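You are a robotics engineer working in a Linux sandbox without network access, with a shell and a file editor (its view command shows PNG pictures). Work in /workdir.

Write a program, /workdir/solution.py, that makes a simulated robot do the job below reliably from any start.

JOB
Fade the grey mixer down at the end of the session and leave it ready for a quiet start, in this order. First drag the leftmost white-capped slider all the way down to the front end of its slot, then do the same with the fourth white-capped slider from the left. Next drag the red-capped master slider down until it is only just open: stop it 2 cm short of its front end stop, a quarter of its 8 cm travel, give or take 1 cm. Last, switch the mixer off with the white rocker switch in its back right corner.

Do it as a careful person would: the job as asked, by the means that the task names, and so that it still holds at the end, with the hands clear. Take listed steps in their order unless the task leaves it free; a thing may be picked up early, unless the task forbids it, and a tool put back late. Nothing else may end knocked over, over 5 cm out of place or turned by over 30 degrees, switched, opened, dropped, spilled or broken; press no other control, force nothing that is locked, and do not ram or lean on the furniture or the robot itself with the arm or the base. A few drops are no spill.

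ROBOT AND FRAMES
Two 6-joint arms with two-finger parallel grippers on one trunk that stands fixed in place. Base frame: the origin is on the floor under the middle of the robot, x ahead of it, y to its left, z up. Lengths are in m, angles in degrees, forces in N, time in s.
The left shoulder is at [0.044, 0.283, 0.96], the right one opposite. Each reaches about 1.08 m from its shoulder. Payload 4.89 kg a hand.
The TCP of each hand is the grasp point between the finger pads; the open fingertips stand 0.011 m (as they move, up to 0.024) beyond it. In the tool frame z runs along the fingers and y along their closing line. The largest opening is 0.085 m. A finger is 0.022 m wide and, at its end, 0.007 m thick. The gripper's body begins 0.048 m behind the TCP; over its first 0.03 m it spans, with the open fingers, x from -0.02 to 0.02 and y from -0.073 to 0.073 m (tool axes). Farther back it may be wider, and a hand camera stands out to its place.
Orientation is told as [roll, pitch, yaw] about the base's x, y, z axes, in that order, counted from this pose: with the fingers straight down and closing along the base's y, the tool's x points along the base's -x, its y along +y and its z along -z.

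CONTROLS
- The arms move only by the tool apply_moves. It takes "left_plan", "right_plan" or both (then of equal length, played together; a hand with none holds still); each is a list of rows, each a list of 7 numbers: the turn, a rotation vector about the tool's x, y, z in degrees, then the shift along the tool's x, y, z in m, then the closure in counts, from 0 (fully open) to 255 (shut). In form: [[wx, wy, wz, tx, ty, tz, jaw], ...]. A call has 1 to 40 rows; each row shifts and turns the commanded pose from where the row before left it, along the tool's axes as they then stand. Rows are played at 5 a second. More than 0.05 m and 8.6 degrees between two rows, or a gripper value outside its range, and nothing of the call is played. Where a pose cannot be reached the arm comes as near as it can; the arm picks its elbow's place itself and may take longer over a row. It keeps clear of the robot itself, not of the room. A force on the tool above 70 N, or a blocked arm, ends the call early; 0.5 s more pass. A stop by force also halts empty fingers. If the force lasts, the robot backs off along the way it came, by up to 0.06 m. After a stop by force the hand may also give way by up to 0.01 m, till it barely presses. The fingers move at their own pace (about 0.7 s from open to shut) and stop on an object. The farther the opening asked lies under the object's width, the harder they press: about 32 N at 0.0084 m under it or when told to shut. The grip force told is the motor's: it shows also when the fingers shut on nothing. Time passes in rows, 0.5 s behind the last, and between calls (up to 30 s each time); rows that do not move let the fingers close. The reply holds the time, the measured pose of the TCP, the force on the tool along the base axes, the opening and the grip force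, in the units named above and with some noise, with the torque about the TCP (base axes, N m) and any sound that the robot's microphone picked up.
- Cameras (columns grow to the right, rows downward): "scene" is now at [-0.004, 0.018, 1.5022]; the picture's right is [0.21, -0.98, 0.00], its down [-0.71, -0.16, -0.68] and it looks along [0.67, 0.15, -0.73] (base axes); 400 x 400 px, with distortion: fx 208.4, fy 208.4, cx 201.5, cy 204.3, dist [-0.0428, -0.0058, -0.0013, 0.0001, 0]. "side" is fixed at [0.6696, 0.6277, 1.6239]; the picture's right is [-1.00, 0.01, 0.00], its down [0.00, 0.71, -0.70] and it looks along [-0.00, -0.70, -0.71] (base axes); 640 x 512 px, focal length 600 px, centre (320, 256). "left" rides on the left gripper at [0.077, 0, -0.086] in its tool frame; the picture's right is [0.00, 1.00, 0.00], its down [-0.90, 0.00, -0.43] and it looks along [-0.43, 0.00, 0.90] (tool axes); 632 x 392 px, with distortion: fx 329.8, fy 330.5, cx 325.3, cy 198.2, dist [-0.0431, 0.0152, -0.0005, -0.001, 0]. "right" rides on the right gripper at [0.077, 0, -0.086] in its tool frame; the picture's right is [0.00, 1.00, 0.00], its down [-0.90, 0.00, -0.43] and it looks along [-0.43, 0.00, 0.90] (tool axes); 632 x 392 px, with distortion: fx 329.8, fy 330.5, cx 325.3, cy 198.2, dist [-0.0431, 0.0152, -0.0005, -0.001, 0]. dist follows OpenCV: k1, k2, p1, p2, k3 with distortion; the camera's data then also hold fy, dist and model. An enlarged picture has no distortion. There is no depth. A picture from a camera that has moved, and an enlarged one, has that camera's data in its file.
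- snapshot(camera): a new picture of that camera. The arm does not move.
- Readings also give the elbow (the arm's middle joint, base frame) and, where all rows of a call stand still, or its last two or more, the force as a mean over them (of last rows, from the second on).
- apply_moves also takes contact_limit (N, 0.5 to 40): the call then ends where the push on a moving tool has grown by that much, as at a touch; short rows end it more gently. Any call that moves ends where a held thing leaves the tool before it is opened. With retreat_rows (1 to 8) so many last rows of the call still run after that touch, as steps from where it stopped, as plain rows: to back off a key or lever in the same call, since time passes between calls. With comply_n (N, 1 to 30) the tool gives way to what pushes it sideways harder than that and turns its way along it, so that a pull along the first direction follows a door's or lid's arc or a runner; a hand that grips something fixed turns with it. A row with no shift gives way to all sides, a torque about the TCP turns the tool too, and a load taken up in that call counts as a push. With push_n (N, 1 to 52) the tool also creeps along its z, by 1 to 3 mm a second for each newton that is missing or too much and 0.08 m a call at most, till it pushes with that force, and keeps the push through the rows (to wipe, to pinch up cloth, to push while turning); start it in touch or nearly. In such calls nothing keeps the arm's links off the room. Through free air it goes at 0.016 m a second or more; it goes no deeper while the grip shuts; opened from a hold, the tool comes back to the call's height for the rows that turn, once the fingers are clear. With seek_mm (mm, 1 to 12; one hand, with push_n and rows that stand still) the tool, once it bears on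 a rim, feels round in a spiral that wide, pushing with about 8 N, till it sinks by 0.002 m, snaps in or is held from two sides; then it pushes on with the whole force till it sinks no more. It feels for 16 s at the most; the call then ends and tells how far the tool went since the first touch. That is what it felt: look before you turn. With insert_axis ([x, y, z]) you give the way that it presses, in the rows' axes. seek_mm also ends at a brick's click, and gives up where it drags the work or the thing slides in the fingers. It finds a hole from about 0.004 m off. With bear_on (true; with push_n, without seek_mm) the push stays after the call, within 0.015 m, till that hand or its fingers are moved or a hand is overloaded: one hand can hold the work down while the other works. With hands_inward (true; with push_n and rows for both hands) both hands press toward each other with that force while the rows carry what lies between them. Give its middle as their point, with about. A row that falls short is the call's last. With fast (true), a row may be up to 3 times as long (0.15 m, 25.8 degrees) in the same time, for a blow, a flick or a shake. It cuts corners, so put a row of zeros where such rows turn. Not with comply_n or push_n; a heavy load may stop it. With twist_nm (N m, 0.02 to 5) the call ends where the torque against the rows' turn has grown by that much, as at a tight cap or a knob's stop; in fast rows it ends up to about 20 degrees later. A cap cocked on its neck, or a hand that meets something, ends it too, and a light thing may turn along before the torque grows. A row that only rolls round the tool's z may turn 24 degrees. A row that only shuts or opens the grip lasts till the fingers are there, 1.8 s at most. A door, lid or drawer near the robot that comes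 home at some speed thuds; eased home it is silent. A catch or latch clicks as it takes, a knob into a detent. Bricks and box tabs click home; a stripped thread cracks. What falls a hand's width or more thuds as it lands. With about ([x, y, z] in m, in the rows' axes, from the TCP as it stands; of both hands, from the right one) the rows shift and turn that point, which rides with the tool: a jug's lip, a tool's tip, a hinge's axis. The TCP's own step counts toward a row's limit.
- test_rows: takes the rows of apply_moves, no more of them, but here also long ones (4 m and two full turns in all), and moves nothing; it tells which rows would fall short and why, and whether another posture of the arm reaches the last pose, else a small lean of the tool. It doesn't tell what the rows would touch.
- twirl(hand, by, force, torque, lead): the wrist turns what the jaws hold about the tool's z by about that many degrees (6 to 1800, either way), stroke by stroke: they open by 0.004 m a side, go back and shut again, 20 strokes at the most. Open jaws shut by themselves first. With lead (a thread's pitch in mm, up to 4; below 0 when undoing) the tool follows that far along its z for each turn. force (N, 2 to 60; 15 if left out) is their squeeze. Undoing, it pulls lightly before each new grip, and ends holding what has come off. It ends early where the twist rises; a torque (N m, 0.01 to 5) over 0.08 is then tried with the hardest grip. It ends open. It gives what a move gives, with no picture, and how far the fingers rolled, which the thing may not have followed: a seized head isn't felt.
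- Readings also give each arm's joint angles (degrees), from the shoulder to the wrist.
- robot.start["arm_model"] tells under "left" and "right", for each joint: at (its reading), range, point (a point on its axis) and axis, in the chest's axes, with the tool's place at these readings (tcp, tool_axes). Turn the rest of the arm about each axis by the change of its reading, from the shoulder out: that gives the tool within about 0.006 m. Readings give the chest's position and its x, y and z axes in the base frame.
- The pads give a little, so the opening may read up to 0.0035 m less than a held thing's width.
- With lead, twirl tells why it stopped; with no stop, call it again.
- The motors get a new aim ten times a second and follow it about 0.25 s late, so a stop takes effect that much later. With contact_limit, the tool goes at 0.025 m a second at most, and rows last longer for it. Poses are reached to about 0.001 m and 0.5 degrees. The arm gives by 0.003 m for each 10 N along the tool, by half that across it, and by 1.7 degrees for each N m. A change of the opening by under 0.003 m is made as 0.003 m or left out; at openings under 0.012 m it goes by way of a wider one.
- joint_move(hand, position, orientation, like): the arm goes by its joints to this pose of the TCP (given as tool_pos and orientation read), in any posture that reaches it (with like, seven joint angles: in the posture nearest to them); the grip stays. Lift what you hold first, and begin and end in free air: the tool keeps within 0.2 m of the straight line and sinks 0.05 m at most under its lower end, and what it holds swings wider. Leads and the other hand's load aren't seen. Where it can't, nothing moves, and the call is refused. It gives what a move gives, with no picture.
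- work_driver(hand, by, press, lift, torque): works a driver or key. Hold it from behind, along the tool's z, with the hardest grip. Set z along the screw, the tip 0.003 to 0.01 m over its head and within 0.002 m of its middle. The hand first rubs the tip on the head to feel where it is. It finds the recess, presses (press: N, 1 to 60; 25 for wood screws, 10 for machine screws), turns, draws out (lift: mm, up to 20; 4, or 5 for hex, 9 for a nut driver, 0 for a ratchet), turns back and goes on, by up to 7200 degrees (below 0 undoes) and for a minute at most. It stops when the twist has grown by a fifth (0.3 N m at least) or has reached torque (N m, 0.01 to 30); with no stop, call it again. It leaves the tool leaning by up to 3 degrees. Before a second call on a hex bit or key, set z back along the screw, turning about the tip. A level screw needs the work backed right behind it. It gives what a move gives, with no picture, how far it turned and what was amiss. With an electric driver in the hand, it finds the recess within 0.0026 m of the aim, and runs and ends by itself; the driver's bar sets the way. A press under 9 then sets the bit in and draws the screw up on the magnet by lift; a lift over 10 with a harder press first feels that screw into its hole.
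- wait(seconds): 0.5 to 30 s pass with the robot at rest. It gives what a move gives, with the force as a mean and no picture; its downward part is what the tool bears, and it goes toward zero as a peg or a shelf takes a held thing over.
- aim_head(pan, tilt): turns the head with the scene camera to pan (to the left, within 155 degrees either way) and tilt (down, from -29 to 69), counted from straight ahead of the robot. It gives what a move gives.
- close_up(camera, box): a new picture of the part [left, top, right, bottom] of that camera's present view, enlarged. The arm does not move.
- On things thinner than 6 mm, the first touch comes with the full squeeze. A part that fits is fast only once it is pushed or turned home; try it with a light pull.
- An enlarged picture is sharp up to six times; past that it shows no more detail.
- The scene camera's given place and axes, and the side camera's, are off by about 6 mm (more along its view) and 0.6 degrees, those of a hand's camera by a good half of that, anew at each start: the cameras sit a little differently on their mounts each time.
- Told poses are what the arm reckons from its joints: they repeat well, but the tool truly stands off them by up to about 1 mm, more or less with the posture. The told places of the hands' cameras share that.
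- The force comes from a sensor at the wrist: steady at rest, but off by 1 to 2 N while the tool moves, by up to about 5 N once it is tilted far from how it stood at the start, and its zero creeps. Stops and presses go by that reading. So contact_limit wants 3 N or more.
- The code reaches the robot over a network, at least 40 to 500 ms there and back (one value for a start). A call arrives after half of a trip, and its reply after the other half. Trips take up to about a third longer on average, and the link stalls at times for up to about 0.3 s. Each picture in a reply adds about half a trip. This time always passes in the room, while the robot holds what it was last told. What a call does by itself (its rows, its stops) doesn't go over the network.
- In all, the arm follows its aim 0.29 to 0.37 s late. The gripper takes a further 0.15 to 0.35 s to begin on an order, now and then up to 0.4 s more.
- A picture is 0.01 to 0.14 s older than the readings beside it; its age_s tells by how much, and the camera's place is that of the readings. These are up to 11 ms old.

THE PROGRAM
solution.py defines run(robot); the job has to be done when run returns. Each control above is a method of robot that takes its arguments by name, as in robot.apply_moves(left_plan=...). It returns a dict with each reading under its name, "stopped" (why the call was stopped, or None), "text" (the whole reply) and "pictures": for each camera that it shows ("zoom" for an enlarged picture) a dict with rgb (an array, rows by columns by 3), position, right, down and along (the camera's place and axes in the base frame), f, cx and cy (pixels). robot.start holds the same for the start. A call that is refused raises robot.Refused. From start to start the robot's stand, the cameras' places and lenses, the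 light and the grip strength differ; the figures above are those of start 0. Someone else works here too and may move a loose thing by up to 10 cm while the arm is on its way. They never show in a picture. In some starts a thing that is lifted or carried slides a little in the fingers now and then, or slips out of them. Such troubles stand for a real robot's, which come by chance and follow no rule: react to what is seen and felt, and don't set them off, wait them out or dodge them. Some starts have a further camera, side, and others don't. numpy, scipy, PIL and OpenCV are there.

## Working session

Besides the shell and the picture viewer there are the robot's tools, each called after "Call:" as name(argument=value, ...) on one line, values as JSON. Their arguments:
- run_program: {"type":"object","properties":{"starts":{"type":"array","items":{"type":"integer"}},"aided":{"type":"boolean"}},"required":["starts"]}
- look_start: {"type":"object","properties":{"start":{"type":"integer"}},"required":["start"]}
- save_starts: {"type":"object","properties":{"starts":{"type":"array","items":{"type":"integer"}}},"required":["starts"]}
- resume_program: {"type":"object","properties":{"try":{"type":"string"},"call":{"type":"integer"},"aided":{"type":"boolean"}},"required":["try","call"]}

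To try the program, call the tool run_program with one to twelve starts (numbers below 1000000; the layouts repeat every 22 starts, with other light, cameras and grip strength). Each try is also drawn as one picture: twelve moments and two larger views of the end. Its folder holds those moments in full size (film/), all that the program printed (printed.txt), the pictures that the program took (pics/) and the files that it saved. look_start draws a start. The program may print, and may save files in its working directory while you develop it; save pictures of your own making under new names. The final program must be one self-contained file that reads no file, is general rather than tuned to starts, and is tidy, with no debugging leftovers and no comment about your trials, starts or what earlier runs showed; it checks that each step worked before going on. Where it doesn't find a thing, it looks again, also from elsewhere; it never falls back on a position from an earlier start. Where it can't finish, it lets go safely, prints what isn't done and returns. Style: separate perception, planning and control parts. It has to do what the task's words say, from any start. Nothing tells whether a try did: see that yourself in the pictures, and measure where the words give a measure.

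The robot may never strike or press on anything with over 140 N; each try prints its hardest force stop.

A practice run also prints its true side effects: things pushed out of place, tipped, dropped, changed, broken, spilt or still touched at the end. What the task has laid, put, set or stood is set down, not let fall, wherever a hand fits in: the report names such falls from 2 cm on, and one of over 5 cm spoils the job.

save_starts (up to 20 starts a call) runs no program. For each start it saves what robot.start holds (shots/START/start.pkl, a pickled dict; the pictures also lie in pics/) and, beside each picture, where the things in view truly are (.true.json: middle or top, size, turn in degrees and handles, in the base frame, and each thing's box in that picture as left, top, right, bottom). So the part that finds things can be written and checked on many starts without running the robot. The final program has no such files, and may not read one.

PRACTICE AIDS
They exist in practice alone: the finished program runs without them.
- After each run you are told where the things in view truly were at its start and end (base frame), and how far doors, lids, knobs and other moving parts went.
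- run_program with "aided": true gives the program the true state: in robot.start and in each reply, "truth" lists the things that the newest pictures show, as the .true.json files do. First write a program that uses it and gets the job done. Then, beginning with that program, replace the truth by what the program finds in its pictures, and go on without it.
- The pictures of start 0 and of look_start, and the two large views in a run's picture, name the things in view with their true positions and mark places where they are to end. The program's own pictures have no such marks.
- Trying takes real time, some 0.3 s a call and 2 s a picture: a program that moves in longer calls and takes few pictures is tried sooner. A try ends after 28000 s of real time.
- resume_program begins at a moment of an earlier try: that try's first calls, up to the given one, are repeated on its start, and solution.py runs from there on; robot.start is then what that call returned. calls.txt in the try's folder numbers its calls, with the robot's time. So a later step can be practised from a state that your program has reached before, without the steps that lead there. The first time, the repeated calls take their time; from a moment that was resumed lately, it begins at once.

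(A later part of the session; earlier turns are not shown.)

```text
truly, parts that move: mixer channel one fader slides from 0 (shut) to 80 (open) mm: 60 at the start, -0 to 60 on the way, -0 at the end; mixer channel four fader slides from 0 (shut) to 80 (open) mm: 65 at the start, -0 to 65.3 on the way, -0 at the end; mixer master fader slides from 0 (shut) to 80 (open) mm: 75 at the start, 20.4 to 75 on the way, 20.4 at the end; mixer power switch turns from -7 (shut) to 7 (open) degrees: 7 at the start, -7 to 7 on the way, -7 at the end; mixer channel two fader slides from 0 (shut) to 80 (open) mm: 0 at the start, 0 to 0 on the way, 0 at the end; mixer channel three fader slides from 0 (shut) to 80 (open) mm: 0 at the start, 0 to 0 on the way, 0 at the end; mixer channel six fader slides from 0 (shut) to 80 (open) mm: 0 at the start, 0 to 0 on the way, 0 at the end; mixer channel five fader slides from 0 (shut) to 80 (open) mm: 0 at the start, 0 to 0 on the way, 0 at the end
Done: close slider 1; its stop was felt, and it is seen 0.8 mm from it.
Done: close slider 4; its stop was felt, and it is seen 0.6 mm from it.
Done: set the master; it is seen 21.0 mm from its front stop.
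Done: switch the mixer off; its lamp has gone out.

start 53544: the program ran to its end; ended at 151 s after 79 calls; force stops 0; side effects: none; picture: runs/015_start53544/film.png
truly, at the start (base frame, m): mixer channel one fader middle [0.735, 0.22, 0.879], slid to 0.06 (shut 0.0, open 0.08); mixer channel four fader middle [0.74, 0.055, 0.879], slid to 0.065 (shut 0.0, open 0.08); mixer master fader middle [0.75, -0.17, 0.879], slid to 0.075 (shut 0.0, open 0.08); mixer power switch middle [0.955, -0.18, 0.874], turned to 7.0 degrees (shut -7.0, open 7.0); mixer channel two fader middle [0.675, 0.165, 0.879], slid to 0.0 (shut 0.0, open 0.08); mixer channel three fader middle [0.675, 0.11, 0.879], slid to 0.0 (shut 0.0, open 0.08); drum machine step sixteen key middle [0.66, 0.361, 0.852], slid to -0.0 (shut 0.0, open 0.003); drum machine step fifteen key middle [0.66, 0.385, 0.852], slid to -0.0 (shut 0.0, open 0.003); drum machine step fourteen key middle [0.659, 0.408, 0.852], slid to -0.0 (shut 0.0, open 0.003); mixer channel one mute key middle [0.802, 0.22, 0.873], slid to -0.0 (shut 0.0, open 0.003); mixer channel five fader middle [0.675, 0.0, 0.879], slid to 0.0 (shut 0.0, open 0.08); mixer channel two mute key middle [0.802, 0.165, 0.873], slid to -0.0 (shut 0.0, open 0.003); drum machine step thirteen key middle [0.658, 0.431, 0.852], slid to -0.0 (shut 0.0, open 0.003); mixer channel three mute key middle [0.802, 0.11, 0.873], slid to -0.0 (shut 0.0, open 0.003); drum machine step twelve key middle [0.657, 0.455, 0.852], slid to -0.0 (shut 0.0, open 0.003); mixer channel one bass knob middle [0.845, 0.22, 0.879], turned to 135.0 degrees (shut 0.0, open 270.0)
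truly, at the end (base frame, m): mixer channel one fader middle [0.675, 0.22, 0.879], slid to -0.0 (shut 0.0, open 0.08); mixer channel four fader middle [0.675, 0.055, 0.879], slid to -0.0 (shut 0.0, open 0.08); mixer master fader middle [0.694, -0.17, 0.879], slid to 0.0192 (shut 0.0, open 0.08); mixer power switch middle [0.955, -0.18, 0.874], turned to -7.0 degrees (shut -7.0, open 7.0); mixer channel two fader middle [0.675, 0.165, 0.879], slid to 0.0 (shut 0.0, open 0.08); mixer channel three fader middle [0.675, 0.11, 0.879], slid to 0.0 (shut 0.0, open 0.08); mixer channel six fader middle [0.675, -0.055, 0.879], slid to 0.0 (shut 0.0, open 0.08); modular synthesizer step one knob middle [0.861, -0.423, 1.002], turned to 30.0 degrees (shut 0.0, open 270.0); mixer channel one mute key middle [0.802, 0.22, 0.873], slid to -0.0 (shut 0.0, open 0.003); modular synthesizer step two knob middle [0.861, -0.458, 1.002], turned to 80.0 degrees (shut 0.0, open 270.0); drum machine start key middle [0.71, 0.489, 0.852], slid to -0.0 (shut 0.0, open 0.003); mixer channel two mute key middle [0.802, 0.165, 0.873], slid to -0.0 (shut 0.0, open 0.003); patch lead plug middle [0.648, -0.455, 0.806], turned -124.0 degrees; mixer channel five fader middle [0.675, 0.0, 0.879], slid to 0.0 (shut 0.0, open 0.08); modular synthesizer step three knob middle [0.861, -0.493, 1.002], turned to 130.0 degrees (shut 0.0, open 270.0); mixer channel one bass knob middle [0.845, 0.22, 0.879], turned to 135.0 degrees (shut 0.0, open 270.0)
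truly, parts that move: mixer channel one fader slides from 0 (shut) to 80 (open) mm: 60 at the start, -0 to 60 on the way, -0 at the end; mixer channel four fader slides from 0 (shut) to 80 (open) mm: 65 at the start, -0 to 65.1 on the way, -0 at the end; mixer master fader slides from 0 (shut) to 80 (open) mm: 75 at the start, 19.2 to 75.1 on the way, 19.2 at the end; mixer power switch turns from -7 (shut) to 7 (open) degrees: 7 at the start, -7 to 7 on the way, -7 at the end; mixer channel two fader slides from 0 (shut) to 80 (open) mm: 0 at the start, 0 to 0 on the way, 0 at the end; mixer channel three fader slides from 0 (shut) to 80 (open) mm: 0 at the start, 0 to 0 on the way, 0 at the end; drum machine step sixteen key slides from 0 (shut) to 3 (open) mm: -0 at the start, -0 to -0 on the way, -0 at the end; drum machine step fifteen key slides from 0 (shut) to 3 (open) mm: -0 at the start, -0 to -0 on the way, -0 at the end
Done: close slider 1; its stop was felt, and it is seen 0.3 mm from it.
Done: close slider 4; its stop was felt, and it is seen 0.5 mm from it.
Done: set the master; it is seen 20.0 mm from its front stop.
Done: switch the mixer off; its lamp has gone out.

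start 64055: the program ran to its end; ended at 138 s after 79 calls; force stops 0; side effects: none; picture: runs/015_start64055/film.png
truly, at the start (base frame, m): mixer channel one fader middle [0.735, 0.17, 0.879], slid to 0.06 (shut 0.0, open 0.08); mixer channel four fader middle [0.74, 0.005, 0.879], slid to 0.065 (shut 0.0, open 0.08); mixer master fader middle [0.75, -0.22, 0.879], slid to 0.075 (shut 0.0, open 0.08); mixer power switch middle [0.955, -0.23, 0.874], turned to 7.0 degrees (shut -7.0, open 7.0); mixer channel two fader middle [0.675, 0.115, 0.879], slid to 0.0 (shut 0.0, open 0.08); mixer channel three fader middle [0.675, 0.06, 0.879], slid to 0.0 (shut 0.0, open 0.08); drum machine step sixteen key middle [0.66, 0.311, 0.852], slid to -0.0 (shut 0.0, open 0.003); drum machine step fifteen key middle [0.66, 0.335, 0.852], slid to -0.0 (shut 0.0, open 0.003); drum machine step fourteen key middle [0.659, 0.358, 0.852], slid to -0.0 (shut 0.0, open 0.003); drum machine step thirteen key middle [0.658, 0.381, 0.852], slid to -0.0 (shut 0.0, open 0.003); drum machine step twelve key middle [0.657, 0.405, 0.852], slid to -0.0 (shut 0.0, open 0.003); mixer channel one mute key middle [0.802, 0.17, 0.873], slid to -0.0 (shut 0.0, open 0.003); drum machine step eleven key middle [0.656, 0.428, 0.852], slid to -0.0 (shut 0.0, open 0.003); mixer channel five fader middle [0.675, -0.05, 0.879], slid to 0.0 (shut 0.0, open 0.08); mixer channel two mute key middle [0.802, 0.115, 0.873], slid to -0.0 (shut 0.0, open 0.003); drum machine step ten key middle [0.655, 0.452, 0.852], slid to -0.0 (shut 0.0, open 0.003)
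truly, at the end (base frame, m): mixer channel one fader middle [0.675, 0.17, 0.879], slid to -0.0 (shut 0.0, open 0.08); mixer channel four fader middle [0.675, 0.005, 0.879], slid to -0.0 (shut 0.0, open 0.08); mixer master fader middle [0.695, -0.22, 0.879], slid to 0.0203 (shut 0.0, open 0.08); mixer power switch middle [0.955, -0.23, 0.874], turned to -7.0 degrees (shut -7.0, open 7.0); drum machine step sixteen key middle [0.66, 0.311, 0.852], slid to -0.0 (shut 0.0, open 0.003); drum machine step fifteen key middle [0.66, 0.335, 0.852], slid to -0.0 (shut 0.0, open 0.003); drum machine step fourteen key middle [0.659, 0.358, 0.852], slid to -0.0 (shut 0.0, open 0.003); drum machine step thirteen key middle [0.658, 0.381, 0.852], slid to -0.0 (shut 0.0, open 0.003); drum machine step twelve key middle [0.657, 0.405, 0.852], slid to -0.0 (shut 0.0, open 0.003); mixer channel two fader middle [0.675, 0.115, 0.879], slid to 0.0 (shut 0.0, open 0.08); mixer channel six fader middle [0.675, -0.105, 0.879], slid to 0.0 (shut 0.0, open 0.08); drum machine step eleven key middle [0.656, 0.428, 0.852], slid to -0.0 (shut 0.0, open 0.003); drum machine step ten key middle [0.655, 0.452, 0.852], slid to -0.0 (shut 0.0, open 0.003); mixer channel three fader middle [0.675, 0.06, 0.879], slid to 0.0 (shut 0.0, open 0.08); drum machine step nine key middle [0.655, 0.475, 0.852], slid to -0.0 (shut 0.0, open 0.003); mixer channel five fader middle [0.675, -0.05, 0.879], slid to 0.0 (shut 0.0, open 0.08)
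truly, parts that move: mixer channel one fader slides from 0 (shut) to 80 (open) mm: 60 at the start, -0 to 60 on the way, -0 at the end; mixer channel four fader slides from 0 (shut) to 80 (open) mm: 65 at the start, -0 to 65.3 on the way, -0 at the end; mixer master fader slides from 0 (shut) to 80 (open) mm: 75 at the start, 20 to 75 on the way, 20.3 at the end; mixer power switch turns from -7 (shut) to 7 (open) degrees: 7 at the start, -7 to 7 on the way, -7 at the end; mixer channel two fader slides from 0 (shut) to 80 (open) mm: 0 at the start, 0 to 0 on the way, 0 at the end; mixer channel three fader slides from 0 (shut) to 80 (open) mm: 0 at the start, 0 to 0 on the way, 0 at the end; drum machine step sixteen key slides from 0 (shut) to 3 (open) mm: -0 at the start, -0 to -0 on the way, -0 at the end; drum machine step fifteen key slides from 0 (shut) to 3 (open) mm: -0 at the start, -0 to -0 on the way, -0 at the end
Done: close slider 1; its stop was felt, and it is seen 0.2 mm from it.
Done: close slider 4; its stop was felt, and it is seen -0.5 mm from it.
Done: set the master; it is seen 21.0 mm from its front stop.
Done: switch the mixer off; its lamp has gone out.

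start 75566: the program ran to its end; ended at 160 s after 79 calls; force stops 0; side effects: none; picture: runs/015_start75566/film.png
truly, at the start (base frame, m): mixer channel one fader middle [0.735, 0.22, 0.879], slid to 0.06 (shut 0.0, open 0.08); mixer channel four fader middle [0.74, 0.055, 0.879], slid to 0.065 (shut 0.0, open 0.08); mixer master fader middle [0.75, -0.17, 0.879], slid to 0.075 (shut 0.0, open 0.08); mixer power switch middle [0.955, -0.18, 0.874], turned to 7.0 degrees (shut -7.0, open 7.0); mixer channel six fader middle [0.675, -0.055, 0.879], slid to 0.0 (shut 0.0, open 0.08); mixer channel five fader middle [0.675, 0.0, 0.879], slid to 0.0 (shut 0.0, open 0.08); mixer channel two fader middle [0.675, 0.165, 0.879], slid to 0.0 (shut 0.0, open 0.08); mixer channel three fader middle [0.675, 0.11, 0.879], slid to 0.0 (shut 0.0, open 0.08)
truly, at the end (base frame, m): mixer channel one fader middle [0.675, 0.22, 0.879], slid to -0.0 (shut 0.0, open 0.08); mixer channel four fader middle [0.675, 0.055, 0.879], slid to -0.0 (shut 0.0, open 0.08); mixer master fader middle [0.694, -0.17, 0.879], slid to 0.019 (shut 0.0, open 0.08); mixer power switch middle [0.955, -0.18, 0.874], turned to -7.0 degrees (shut -7.0, open 7.0); mixer channel two fader middle [0.675, 0.165, 0.879], slid to 0.0 (shut 0.0, open 0.08); mixer channel three fader middle [0.675, 0.11, 0.879], slid to 0.0 (shut 0.0, open 0.08); mixer channel six fader middle [0.675, -0.055, 0.879], slid to 0.0 (shut 0.0, open 0.08); modular synthesizer step one knob middle [0.861, -0.423, 1.002], turned to 30.0 degrees (shut 0.0, open 270.0); mixer channel one mute key middle [0.802, 0.22, 0.873], slid to -0.0 (shut 0.0, open 0.003); modular synthesizer step two knob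 middle [0.861, -0.458, 1.002], turned to 80.0 degrees (shut 0.0, open 270.0); mixer channel two mute key middle [0.802, 0.165, 0.873], slid to -0.0 (shut 0.0, open 0.003); patch lead plug middle [0.648, -0.455, 0.806], turned -124.0 degrees; mixer channel five fader middle [0.675, 0.0, 0.879], slid to 0.0 (shut 0.0, open 0.08); modular synthesizer step three knob middle [0.861, -0.493, 1.002], turned to 130.0 degrees (shut 0.0, open 270.0); mixer channel one bass knob middle [0.845, 0.22, 0.879], turned to 135.0 degrees (shut 0.0, open 270.0)
truly, parts that move: mixer channel one fader slides from 0 (shut) to 80 (open) mm: 60 at the start, -0 to 60 on the way, -0 at the end; mixer channel four fader slides from 0 (shut) to 80 (open) mm: 65 at the start, -0 to 65 on the way, -0 at the end; mixer master fader slides from 0 (shut) to 80 (open) mm: 75 at the start, 19 to 75 on the way, 19 at the end; mixer power switch turns from -7 (shut) to 7 (open) degrees: 7 at the start, -7 to 7 on the way, -7 at the end; mixer channel six fader slides from 0 (shut) to 80 (open) mm: 0 at the start, 0 to 0 on the way, 0 at the end; mixer channel five fader slides from 0 (shut) to 80 (open) mm: 0 at the start, 0 to 0 on the way, 0 at the end; mixer channel two fader slides from 0 (shut) to 80 (open) mm: 0 at the start, 0 to 0 on the way, 0 at the end; mixer channel three fader slides from 0 (shut) to 80 (open) mm: 0 at the start, 0 to 0 on the way, 0 at the end
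Done: close slider 1; its stop was felt, and it is seen 0.6 mm from it.
Done: close slider 4; its stop was felt, and it is seen 0.4 mm from it.
Done: set the master; it is seen 20.0 mm from its front stop.
Done: switch the mixer off; its lamp has gone out.

start 86077: the program ran to its end; ended at 135 s after 79 calls; force stops 0; side effects: none; picture: runs/015_start86077/film.png
truly, at the start (base frame, m): mixer channel one fader middle [0.735, 0.17, 0.879], slid to 0.06 (shut 0.0, open 0.08); mixer channel four fader middle [0.74, 0.005, 0.879], slid to 0.065 (shut 0.0, open 0.08); mixer master fader middle [0.75, -0.22, 0.879], slid to 0.075 (shut 0.0, open 0.08); mixer power switch middle [0.955, -0.23, 0.874], turned to 7.0 degrees (shut -7.0, open 7.0); mixer channel two fader middle [0.675, 0.115, 0.879], slid to 0.0 (shut 0.0, open 0.08); mixer channel three fader middle [0.675, 0.06, 0.879], slid to 0.0 (shut 0.0, open 0.08); drum machine step sixteen key middle [0.66, 0.311, 0.852], slid to -0.0 (shut 0.0, open 0.003); drum machine step fifteen key middle [0.659, 0.335, 0.852], slid to -0.0 (shut 0.0, open 0.003); drum machine step fourteen key middle [0.659, 0.358, 0.852], slid to -0.0 (shut 0.0, open 0.003); mixer channel five fader middle [0.675, -0.05, 0.879], slid to 0.0 (shut 0.0, open 0.08); drum machine step thirteen key middle [0.658, 0.382, 0.852], slid to -0.0 (shut 0.0, open 0.003); mixer channel six fader middle [0.675, -0.105, 0.879], slid to 0.0 (shut 0.0, open 0.08); mixer channel one mute key middle [0.802, 0.17, 0.873], slid to -0.0 (shut 0.0, open 0.003); mixer channel two mute key middle [0.802, 0.115, 0.873], slid to -0.0 (shut 0.0, open 0.003); drum machine step twelve key middle [0.657, 0.405, 0.852], slid to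 -0.0 (shut 0.0, open 0.003); mixer channel three mute key middle [0.802, 0.06, 0.873], slid to -0.0 (shut 0.0, open 0.003)
truly, at the end (base frame, m): mixer channel one fader middle [0.675, 0.17, 0.879], slid to -0.0 (shut 0.0, open 0.08); mixer channel four fader middle [0.675, 0.005, 0.879], slid to -0.0 (shut 0.0, open 0.08); mixer master fader middle [0.695, -0.22, 0.879], slid to 0.0198 (shut 0.0, open 0.08); mixer power switch middle [0.955, -0.23, 0.874], turned to -7.0 degrees (shut -7.0, open 7.0); drum machine step sixteen key middle [0.66, 0.311, 0.852], slid to -0.0 (shut 0.0, open 0.003); drum machine step twelve key middle [0.657, 0.405, 0.852], slid to -0.0 (shut 0.0, open 0.003); mixer channel two fader middle [0.675, 0.115, 0.879], slid to 0.0 (shut 0.0, open 0.08); mixer channel six fader middle [0.675, -0.105, 0.879], slid to 0.0 (shut 0.0, open 0.08); drum machine step eleven key middle [0.656, 0.429, 0.852], slid to -0.0 (shut 0.0, open 0.003); drum machine step ten key middle [0.655, 0.452, 0.852], slid to -0.0 (shut 0.0, open 0.003); mixer channel three fader middle [0.675, 0.06, 0.879], slid to 0.0 (shut 0.0, open 0.08); drum machine step nine key middle [0.654, 0.476, 0.852], slid to -0.0 (shut 0.0, open 0.003); mixer channel five fader middle [0.675, -0.05, 0.879], slid to 0.0 (shut 0.0, open 0.08); drum machine start key middle [0.71, 0.44, 0.852], slid to -0.0 (shut 0.0, open 0.003); drum machine step eight key middle [0.654, 0.499, 0.852], slid to -0.0 (shut 0.0, open 0.003); drum machine step seven key middle [0.653, 0.523, 0.852], slid to -0.0 (shut 0.0, open 0.003)
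truly, parts that move: mixer channel one fader slides from 0 (shut) to 80 (open) mm: 60 at the start, -0 to 60 on the way, -0 at the end; mixer channel four fader slides from 0 (shut) to 80 (open) mm: 65 at the start, -0 to 65 on the way, -0 at the end; mixer master fader slides from 0 (shut) to 80 (open) mm: 75 at the start, 19.5 to 75.1 on the way, 19.8 at the end; mixer power switch turns from -7 (shut) to 7 (open) degrees: 7 at the start, -7 to 7 on the way, -7 at the end; mixer channel two fader slides from 0 (shut) to 80 (open) mm: 0 at the start, 0 to 0 on the way, 0 at the end; mixer channel three fader slides from 0 (shut) to 80 (open) mm: 0 at the start, 0 to 0 on the way, 0 at the end; drum machine step sixteen key slides from 0 (shut) to 3 (open) mm: -0 at the start, -0 to -0 on the way, -0 at the end; drum machine step fifteen key slides from 0 (shut) to 3 (open) mm: -0 at the start, -0 to -0 on the way, -0 at the end
Done: close slider 1; its stop was felt, and it is seen 0.7 mm from it.
Done: close slider 4; its stop was felt, and it is seen 0.1 mm from it.
Done: set the master; it is seen 20.5 mm from its front stop.
Done: switch the mixer off; its lamp has gone out.

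start 97588: the program ran to its end; ended at 133 s after 78 calls; force stops 0; side effects: none; picture: runs/015_start97588/film.png
truly, at the start (base frame, m): mixer channel one fader middle [0.735, 0.22, 0.879], slid to 0.06 (shut 0.0, open 0.08); mixer channel four fader middle [0.74, 0.055, 0.879], slid to 0.065 (shut 0.0, open 0.08); mixer master fader middle [0.75, -0.17, 0.879], slid to 0.075 (shut 0.0, open 0.08); mixer power switch middle [0.955, -0.18, 0.874], turned to 7.0 degrees (shut -7.0, open 7.0); mixer channel two fader middle [0.675, 0.165, 0.879], slid to 0.0 (shut 0.0, open 0.08); mixer channel three fader middle [0.675, 0.11, 0.879], slid to 0.0 (shut 0.0, open 0.08); mixer channel five fader middle [0.675, 0.0, 0.879], slid to 0.0 (shut 0.0, open 0.08); drum machine step sixteen key middle [0.66, 0.361, 0.852], slid to -0.0 (shut 0.0, open 0.003); drum machine step fifteen key middle [0.66, 0.385, 0.852], slid to -0.0 (shut 0.0, open 0.003); drum machine step fourteen key middle [0.659, 0.408, 0.852], slid to -0.0 (shut 0.0, open 0.003); mixer channel two mute key middle [0.802, 0.165, 0.873], slid to -0.0 (shut 0.0, open 0.003); mixer channel one mute key middle [0.802, 0.22, 0.873], slid to -0.0 (shut 0.0, open 0.003); mixer channel six fader middle [0.675, -0.055, 0.879], slid to 0.0 (shut 0.0, open 0.08); mixer channel three mute key middle [0.802, 0.11, 0.873], slid to -0.0 (shut 0.0, open 0.003); drum machine step thirteen key middle [0.658, 0.431, 0.852], slid to -0.0 (shut 0.0, open 0.003); mixer channel four mute key middle [0.802, 0.055, 0.873], slid to -0.0 (shut 0.0, open 0.003)
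truly, at the end (base frame, m): mixer channel one fader middle [0.675, 0.22, 0.879], slid to -0.0 (shut 0.0, open 0.08); mixer channel four fader middle [0.675, 0.055, 0.879], slid to -0.0 (shut 0.0, open 0.08); mixer master fader middle [0.694, -0.17, 0.879], slid to 0.0189 (shut 0.0, open 0.08); mixer power switch middle [0.955, -0.18, 0.874], turned to -7.0 degrees (shut -7.0, open 7.0); mixer channel two fader middle [0.675, 0.165, 0.879], slid to 0.0 (shut 0.0, open 0.08); mixer channel three fader middle [0.675, 0.11, 0.879], slid to 0.0 (shut 0.0, open 0.08); mixer channel six fader middle [0.675, -0.055, 0.879], slid to 0.0 (shut 0.0, open 0.08); modular synthesizer step one knob middle [0.861, -0.423, 1.002], turned to 30.0 degrees (shut 0.0, open 270.0); mixer channel one mute key middle [0.802, 0.22, 0.873], slid to -0.0 (shut 0.0, open 0.003); modular synthesizer step two knob middle [0.861, -0.458, 1.002], turned to 80.0 degrees (shut 0.0, open 270.0); patch lead plug middle [0.648, -0.455, 0.806], turned -124.0 degrees; mixer channel two mute key middle [0.802, 0.165, 0.873], slid to -0.0 (shut 0.0, open 0.003); mixer channel five fader middle [0.675, 0.0, 0.879], slid to 0.0 (shut 0.0, open 0.08); modular synthesizer step three knob middle [0.861, -0.493, 1.002], turned to 130.0 degrees (shut 0.0, open 270.0); mixer channel one bass knob middle [0.845, 0.22, 0.879], turned to 135.0 degrees (shut 0.0, open 270.0)
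truly, parts that move: mixer channel one fader slides from 0 (shut) to 80 (open) mm: 60 at the start, -0 to 60 on the way, -0 at the end; mixer channel four fader slides from 0 (shut) to 80 (open) mm: 65 at the start, -0 to 65.2 on the way, -0 at the end; mixer master fader slides from 0 (shut) to 80 (open) mm: 75 at the start, 18.9 to 75 on the way, 18.9 at the end; mixer power switch turns from -7 (shut) to 7 (open) degrees: 7 at the start, -7 to 7 on the way, -7 at the end; mixer channel two fader slides from 0 (shut) to 80 (open) mm: 0 at the start, 0 to 0 on the way, 0 at the end; mixer channel three fader slides from 0 (shut) to 80 (open) mm: 0 at the start, 0 to 0 on the way, 0 at the end; mixer channel five fader slides from 0 (shut) to 80 (open) mm: 0 at the start, 0 to 0 on the way, 0 at the end; drum machine step sixteen key slides from 0 (shut) to 3 (open) mm: -0 at the start, -0 to -0 on the way, -0 at the end
Done: close slider 1; its stop was felt, and it is seen 0.0 mm from it.
Done: close slider 4; its stop was felt, and it is seen 0.2 mm from it.
Done: set the master; it is seen 19.5 mm from its front stop.
Done: switch the mixer off; its lamp has gone out.

start 208099: the program ran to its end; ended at 135 s after 78 calls; force stops 0; side effects: none; picture: runs/015_start208099/film.png
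truly, at the start (base frame, m): mixer channel one fader middle [0.735, 0.17, 0.879], slid to 0.06 (shut 0.0, open 0.08); mixer channel four fader middle [0.74, 0.005, 0.879], slid to 0.065 (shut 0.0, open 0.08); mixer master fader middle [0.75, -0.22, 0.879], slid to 0.075 (shut 0.0, open 0.08); mixer power switch middle [0.955, -0.23, 0.874], turned to 7.0 degrees (shut -7.0, open 7.0); mixer channel two fader middle [0.675, 0.115, 0.879], slid to 0.0 (shut 0.0, open 0.08); mixer channel three fader middle [0.675, 0.06, 0.879], slid to 0.0 (shut 0.0, open 0.08); drum machine step sixteen key middle [0.66, 0.311, 0.852], slid to -0.0 (shut 0.0, open 0.003); drum machine step fifteen key middle [0.66, 0.335, 0.852], slid to -0.0 (shut 0.0, open 0.003); drum machine step fourteen key middle [0.659, 0.358, 0.852], slid to -0.0 (shut 0.0, open 0.003); mixer channel six fader middle [0.675, -0.105, 0.879], slid to 0.0 (shut 0.0, open 0.08); mixer channel five fader middle [0.675, -0.05, 0.879], slid to 0.0 (shut 0.0, open 0.08); drum machine step thirteen key middle [0.658, 0.381, 0.852], slid to -0.0 (shut 0.0, open 0.003); mixer channel one mute key middle [0.802, 0.17, 0.873], slid to -0.0 (shut 0.0, open 0.003); mixer channel two mute key middle [0.802, 0.115, 0.873], slid to -0.0 (shut 0.0, open 0.003); drum machine step twelve key middle [0.657, 0.405, 0.852], slid to -0.0 (shut 0.0, open 0.003); mixer channel three mute key middle [0.802, 0.06, 0.873], slid to -0.0 (shut 0.0, open 0.003)
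truly, at the end (base frame, m): mixer channel one fader middle [0.675, 0.17, 0.879], slid to -0.0 (shut 0.0, open 0.08); mixer channel four fader middle [0.675, 0.005, 0.879], slid to 0.0 (shut 0.0, open 0.08); mixer master fader middle [0.694, -0.22, 0.879], slid to 0.0189 (shut 0.0, open 0.08); mixer power switch middle [0.955, -0.23, 0.874], turned to -7.0 degrees (shut -7.0, open 7.0); drum machine step sixteen key middle [0.66, 0.311, 0.852], slid to -0.0 (shut 0.0, open 0.003); drum machine step fifteen key middle [0.66, 0.335, 0.852], slid to -0.0 (shut 0.0, open 0.003); drum machine step fourteen key middle [0.659, 0.358, 0.852], slid to -0.0 (shut 0.0, open 0.003); drum machine step thirteen key middle [0.658, 0.381, 0.852], slid to -0.0 (shut 0.0, open 0.003); drum machine step twelve key middle [0.657, 0.405, 0.852], slid to -0.0 (shut 0.0, open 0.003); mixer channel two fader middle [0.675, 0.115, 0.879], slid to 0.0 (shut 0.0, open 0.08); mixer channel six fader middle [0.675, -0.105, 0.879], slid to 0.0 (shut 0.0, open 0.08); drum machine step eleven key middle [0.656, 0.428, 0.852], slid to -0.0 (shut 0.0, open 0.003); drum machine step ten key middle [0.655, 0.452, 0.852], slid to -0.0 (shut 0.0, open 0.003); drum machine step nine key middle [0.655, 0.475, 0.852], slid to -0.0 (shut 0.0, open 0.003); mixer channel three fader middle [0.675, 0.06, 0.879], slid to 0.0 (shut 0.0, open 0.08); mixer channel five fader middle [0.675, -0.05, 0.879], slid to 0.0 (shut 0.0, open 0.08)
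truly, parts that move: mixer channel one fader slides from 0 (shut) to 80 (open) mm: 60 at the start, -0 to 60 on the way, -0 at the end; mixer channel four fader slides from 0 (shut) to 80 (open) mm: 65 at the start, -0 to 65.1 on the way, 0 at the end; mixer master fader slides from 0 (shut) to 80 (open) mm: 75 at the start, 18.9 to 75.1 on the way, 18.9 at the end; mixer power switch turns from -7 (shut) to 7 (open) degrees: 7 at the start, -7 to 7 on the way, -7 at the end; mixer channel two fader slides from 0 (shut) to 80 (open) mm: 0 at the start, 0 to 0 on the way, 0 at the end; mixer channel three fader slides from 0 (shut) to 80 (open) mm: 0 at the start, 0 to 0 on the way, 0 at the end; drum machine step sixteen key slides from 0 (shut) to 3 (open) mm: -0 at the start, -0 to -0 on the way, -0 at the end; drum machine step fifteen key slides from 0 (shut) to 3 (open) mm: -0 at the start, -0 to -0 on the way, -0 at the end
Done: close slider 1; its stop was felt, and it is seen 0.6 mm from it.
Done: close slider 4; its stop was felt, and it is seen 0.3 mm from it.
Done: set the master; it is seen 19.5 mm from its front stop.
Done: switch the mixer off; its lamp has gone out.

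start 419600: the program ran to its end; ended at 127 s after 78 calls; force stops 0; side effects: none; picture: runs/015_start419600/film.png
truly, at the start (base frame, m): mixer channel one fader middle [0.735, 0.22, 0.879], slid to 0.06 (shut 0.0, open 0.08); mixer channel four fader middle [0.74, 0.055, 0.879], slid to 0.065 (shut 0.0, open 0.08); mixer master fader middle [0.75, -0.17, 0.879], slid to 0.075 (shut 0.0, open 0.08); mixer power switch middle [0.955, -0.18, 0.874], turned to 7.0 degrees (shut -7.0, open 7.0); modular synthesizer step one knob middle [0.861, -0.423, 1.002], turned to 30.0 degrees (shut 0.0, open 270.0); modular synthesizer step two knob middle [0.861, -0.458, 1.002], turned to 80.0 degrees (shut 0.0, open 270.0); modular synthesizer step three knob middle [0.861, -0.493, 1.002], turned to 130.0 degrees (shut 0.0, open 270.0); modular synthesizer step four knob middle [0.861, -0.528, 1.002], turned to 180.0 degrees (shut 0.0, open 270.0); patch lead plug middle [0.648, -0.455, 0.806], turned -124.0 degrees; mixer channel two fader middle [0.675, 0.165, 0.879], slid to 0.0 (shut 0.0, open 0.08); mixer channel three fader middle [0.675, 0.11, 0.879], slid to 0.0 (shut 0.0, open 0.08); mixer channel six fader middle [0.675, -0.055, 0.879], slid to 0.0 (shut 0.0, open 0.08); patch lead plug middle [0.7, -0.455, 0.806], turned -121.0 degrees; modular synthesizer tune knob middle [0.861, -0.605, 1.022], turned to 135.0 degrees (shut 0.0, open 270.0); mixer channel five fader middle [0.675, 0.0, 0.879], slid to 0.0 (shut 0.0, open 0.08); patch lead plug middle [0.752, -0.456, 0.806], turned -101.0 degrees
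truly, at the end (base frame, m): mixer channel one fader middle [0.675, 0.22, 0.879], slid to -0.0 (shut 0.0, open 0.08); mixer channel four fader middle [0.675, 0.055, 0.879], slid to -0.0 (shut 0.0, open 0.08); mixer master fader middle [0.694, -0.17, 0.879], slid to 0.0191 (shut 0.0, open 0.08); mixer power switch middle [0.955, -0.18, 0.874], turned to -7.0 degrees (shut -7.0, open 7.0); mixer channel two fader middle [0.675, 0.165, 0.879], slid to 0.0 (shut 0.0, open 0.08); mixer channel three fader middle [0.675, 0.11, 0.879], slid to 0.0 (shut 0.0, open 0.08); mixer channel six fader middle [0.675, -0.055, 0.879], slid to 0.0 (shut 0.0, open 0.08); modular synthesizer step one knob middle [0.861, -0.423, 1.002], turned to 30.0 degrees (shut 0.0, open 270.0); mixer channel one mute key middle [0.802, 0.22, 0.873], slid to -0.0 (shut 0.0, open 0.003); modular synthesizer step two knob middle [0.861, -0.458, 1.002], turned to 80.0 degrees (shut 0.0, open 270.0); patch lead plug middle [0.648, -0.455, 0.806], turned -124.0 degrees; mixer channel two mute key middle [0.802, 0.165, 0.873], slid to -0.0 (shut 0.0, open 0.003); mixer channel five fader middle [0.675, 0.0, 0.879], slid to 0.0 (shut 0.0, open 0.08); modular synthesizer step three knob middle [0.861, -0.493, 1.002], turned to 130.0 degrees (shut 0.0, open 270.0); mixer channel one bass knob middle [0.845, 0.22, 0.879], turned to 135.0 degrees (shut 0.0, open 270.0)
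truly, parts that move: mixer channel one fader slides from 0 (shut) to 80 (open) mm: 60 at the start, -0 to 60 on the way, -0 at the end; mixer channel four fader slides from 0 (shut) to 80 (open) mm: 65 at the start, -0 to 65 on the way, -0 at the end; mixer master fader slides from 0 (shut) to 80 (open) mm: 75 at the start, 19.1 to 75 on the way, 19.1 at the end; mixer power switch turns from -7 (shut) to 7 (open) degrees: 7 at the start, -7 to 7 on the way, -7 at the end; modular synthesizer step one knob turns from 0 (shut) to 270 (open) degrees: 30 at the start, 30 to 30 on the way, 30 at the end; modular synthesizer step two knob turns from 0 (shut) to 270 (open) degrees: 80 at the start, 80 to 80 on the way, 80 at the end; modular synthesizer step three knob turns from 0 (shut) to 270 (open) degrees: 130 at the start, 130 to 130 on the way, 130 at the end; modular synthesizer step four knob turns from 0 (shut) to 270 (open) degrees: 180 at the start, 180 to 180 on the way, 180 at the end
Done: close slider 1; its stop was felt, and it is seen 1.1 mm from it.
Done: close slider 4; its stop was felt, and it is seen 0.6 mm from it.
Done: set the master; it is seen 20.0 mm from its front stop.
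Done: switch the mixer off; its lamp has gone out.

start 623411: the program ran to its end; ended at 163 s after 78 calls; force stops 0; side effects: none; picture: runs/015_start623411/film.png
truly, at the start (base frame, m): mixer channel one fader middle [0.735, 0.22, 0.879], slid to 0.06 (shut 0.0, open 0.08); mixer channel four fader middle [0.74, 0.055, 0.879], slid to 0.065 (shut 0.0, open 0.08); mixer master fader middle [0.75, -0.17, 0.879], slid to 0.075 (shut 0.0, open 0.08); mixer power switch middle [0.955, -0.18, 0.874], turned to 7.0 degrees (shut -7.0, open 7.0); mixer channel six fader middle [0.675, -0.055, 0.879], slid to 0.0 (shut 0.0, open 0.08); mixer channel two fader middle [0.675, 0.165, 0.879], slid to 0.0 (shut 0.0, open 0.08); mixer channel three fader middle [0.675, 0.11, 0.879], slid to 0.0 (shut 0.0, open 0.08); mixer channel five fader middle [0.675, 0.0, 0.879], slid to 0.0 (shut 0.0, open 0.08); patch lead plug middle [0.648, -0.455, 0.806], turned -124.0 degrees
truly, at the end (base frame, m): mixer channel one fader middle [0.675, 0.22, 0.879], slid to -0.0 (shut 0.0, open 0.08); mixer channel four fader middle [0.675, 0.055, 0.879], slid to -0.0 (shut 0.0, open 0.08); mixer master fader middle [0.694, -0.17, 0.879], slid to 0.0195 (shut 0.0, open 0.08); mixer power switch middle [0.955, -0.18, 0.874], turned to -7.0 degrees (shut -7.0, open 7.0); mixer channel two fader middle [0.675, 0.165, 0.879], slid to 0.0 (shut 0.0, open 0.08); drum machine step sixteen key middle [0.66, 0.361, 0.852], slid to -0.0 (shut 0.0, open 0.003); drum machine step fifteen key middle [0.66, 0.385, 0.852], slid to -0.0 (shut 0.0, open 0.003); drum machine step fourteen key middle [0.659, 0.408, 0.852], slid to -0.0 (shut 0.0, open 0.003); mixer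 channel three fader middle [0.675, 0.11, 0.879], slid to 0.0 (shut 0.0, open 0.08); drum machine step thirteen key middle [0.658, 0.431, 0.852], slid to -0.0 (shut 0.0, open 0.003); drum machine step twelve key middle [0.657, 0.455, 0.852], slid to -0.0 (shut 0.0, open 0.003); mixer channel six fader middle [0.675, -0.055, 0.879], slid to 0.0 (shut 0.0, open 0.08); drum machine step eleven key middle [0.656, 0.478, 0.852], slid to -0.0 (shut 0.0, open 0.003); modular synthesizer step one knob middle [0.861, -0.423, 1.002], turned to 30.0 degrees (shut 0.0, open 270.0); drum machine step ten key middle [0.655, 0.502, 0.852], slid to -0.0 (shut 0.0, open 0.003); mixer channel one mute key middle [0.802, 0.22, 0.873], slid to -0.0 (shut 0.0, open 0.003)
truly, parts that move: mixer channel one fader slides from 0 (shut) to 80 (open) mm: 60 at the start, -0 to 60 on the way, -0 at the end; mixer channel four fader slides from 0 (shut) to 80 (open) mm: 65 at the start, -0 to 65 on the way, -0 at the end; mixer master fader slides from 0 (shut) to 80 (open) mm: 75 at the start, 19.5 to 75 on the way, 19.5 at the end; mixer power switch turns from -7 (shut) to 7 (open) degrees: 7 at the start, -7 to 7 on the way, -7 at the end; mixer channel six fader slides from 0 (shut) to 80 (open) mm: 0 at the start, 0 to 0 on the way, 0 at the end; mixer channel two fader slides from 0 (shut) to 80 (open) mm: 0 at the start, 0 to 0 on the way, 0 at the end; mixer channel three fader slides from 0 (shut) to 80 (open) mm: 0 at the start, 0 to 0 on the way, 0 at the end; mixer channel five fader slides from 0 (shut) to 80 (open) mm: 0 at the start, 0 to 0 on the way, 0 at the end
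Done: close slider 1; its stop was felt, and it is seen -0.1 mm from it.
Done: close slider 4; its stop was felt, and it is seen 0.4 mm from it.
Done: set the master; it is seen 20.5 mm from its front stop.
Done: switch the mixer off; its lamp has gone out.

start 887622: the program ran to its end; ended at 139 s after 78 calls; force stops 0; side effects: none; picture: runs/015_start887622/film.png
truly, at the start (base frame, m): mixer channel one fader middle [0.735, 0.17, 0.879], slid to 0.06 (shut 0.0, open 0.08); mixer channel four fader middle [0.74, 0.005, 0.879], slid to 0.065 (shut 0.0, open 0.08); mixer master fader middle [0.75, -0.22, 0.879], slid to 0.075 (shut 0.0, open 0.08); mixer power switch middle [0.955, -0.23, 0.874], turned to 7.0 degrees (shut -7.0, open 7.0); modular synthesizer step one knob middle [0.861, -0.473, 1.002], turned to 30.0 degrees (shut 0.0, open 270.0); mixer channel two fader middle [0.675, 0.115, 0.879], slid to 0.0 (shut 0.0, open 0.08); modular synthesizer step two knob middle [0.861, -0.508, 1.002], turned to 80.0 degrees (shut 0.0, open 270.0); mixer channel three fader middle [0.675, 0.06, 0.879], slid to 0.0 (shut 0.0, open 0.08); drum machine step sixteen key middle [0.66, 0.311, 0.852], slid to -0.0 (shut 0.0, open 0.003); drum machine step fifteen key middle [0.66, 0.335, 0.852], slid to -0.0 (shut 0.0, open 0.003); mixer channel six fader middle [0.675, -0.105, 0.879], slid to 0.0 (shut 0.0, open 0.08); drum machine step fourteen key middle [0.659, 0.358, 0.852], slid to -0.0 (shut 0.0, open 0.003); mixer channel five fader middle [0.675, -0.05, 0.879], slid to 0.0 (shut 0.0, open 0.08); drum machine step thirteen key middle [0.658, 0.381, 0.852], slid to -0.0 (shut 0.0, open 0.003); patch lead plug middle [0.648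, -0.505, 0.806], turned -124.0 degrees; mixer channel one mute key middle [0.802, 0.17, 0.873], slid to -0.0 (shut 0.0, open 0.003)
truly, at the end (base frame, m): mixer channel one fader middle [0.675, 0.17, 0.879], slid to -0.0 (shut 0.0, open 0.08); mixer channel four fader middle [0.675, 0.005, 0.879], slid to 0.0 (shut 0.0, open 0.08); mixer master fader middle [0.695, -0.22, 0.879], slid to 0.0206 (shut 0.0, open 0.08); mixer power switch middle [0.955, -0.23, 0.874], turned to -7.0 degrees (shut -7.0, open 7.0); drum machine step sixteen key middle [0.66, 0.311, 0.852], slid to -0.0 (shut 0.0, open 0.003); drum machine step fifteen key middle [0.66, 0.335, 0.852], slid to -0.0 (shut 0.0, open 0.003); drum machine step fourteen key middle [0.659, 0.358, 0.852], slid to -0.0 (shut 0.0, open 0.003); drum machine step thirteen key middle [0.658, 0.381, 0.852], slid to -0.0 (shut 0.0, open 0.003); drum machine step twelve key middle [0.657, 0.405, 0.852], slid to -0.0 (shut 0.0, open 0.003); mixer channel two fader middle [0.675, 0.115, 0.879], slid to 0.0 (shut 0.0, open 0.08); mixer channel six fader middle [0.675, -0.105, 0.879], slid to 0.0 (shut 0.0, open 0.08); drum machine step eleven key middle [0.656, 0.428, 0.852], slid to -0.0 (shut 0.0, open 0.003); drum machine step ten key middle [0.655, 0.452, 0.852], slid to -0.0 (shut 0.0, open 0.003); mixer channel three fader middle [0.675, 0.06, 0.879], slid to 0.0 (shut 0.0, open 0.08); drum machine step nine key middle [0.655, 0.475, 0.852], slid to -0.0 (shut 0.0, open 0.003); mixer channel five fader middle [0.675, -0.05, 0.879], slid to 0.0 (shut 0.0, open 0.08)
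truly, parts that move: mixer channel one fader slides from 0 (shut) to 80 (open) mm: 60 at the start, 0 to 60 on the way, -0 at the end; mixer channel four fader slides from 0 (shut) to 80 (open) mm: 65 at the start, -0 to 65 on the way, 0 at the end; mixer master fader slides from 0 (shut) to 80 (open) mm: 75 at the start, 20.6 to 75 on the way, 20.6 at the end; mixer power switch turns from -7 (shut) to 7 (open) degrees: 7 at the start, -7 to 7 on the way, -7 at the end; modular synthesizer step one knob turns from 0 (shut) to 270 (open) degrees: 30 at the start, 30 to 30 on the way, 30 at the end; mixer channel two fader slides from 0 (shut) to 80 (open) mm: 0 at the start, 0 to 0 on the way, 0 at the end; modular synthesizer step two knob turns from 0 (shut) to 270 (open) degrees: 80 at the start, 80 to 80 on the way, 80 at the end; mixer channel three fader slides from 0 (shut) to 80 (open) mm: 0 at the start, 0 to 0 on the way, 0 at the end
Done: close slider 1; its stop was felt, and it is seen 0.5 mm from it.
Done: close slider 4; its stop was felt, and it is seen 0.1 mm from it.
Done: set the master; it is seen 21.5 mm from its front stop.
Done: switch the mixer off; its lamp has gone out.
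```

```bash
cd /workdir && md5sum solution.py && cmp solution.py dev/solution_final.py && python -c "import solution; print(solution.run)" && for r in runs/015_*; do echo "$r done=$(grep -c '^Done' $r/printed.txt) stopped=$(grep -ciE 'Stopped|Not done' $r/printed.txt) pictures=$(grep -c snapshot $r/calls.txt)"; done
```

```text
4e85b1ba276142d13339a43f5230cc7a  solution.py
<function run at 0x7f1bb597a200>
runs/015_start20011 done=4 stopped=0 pictures=22
runs/015_start208099 done=4 stopped=0 pictures=22
runs/015_start31522 done=4 stopped=0 pictures=22
runs/015_start419600 done=4 stopped=0 pictures=22
runs/015_start42033 done=4 stopped=0 pictures=22
runs/015_start53544 done=4 stopped=0 pictures=22
runs/015_start623411 done=4 stopped=0 pictures=22
runs/015_start64055 done=4 stopped=0 pictures=22
runs/015_start75566 done=4 stopped=0 pictures=22
runs/015_start86077 done=4 stopped=0 pictures=22
runs/015_start887622 done=4 stopped=0 pictures=22
runs/015_start97588 done=4 stopped=0 pictures=22
```

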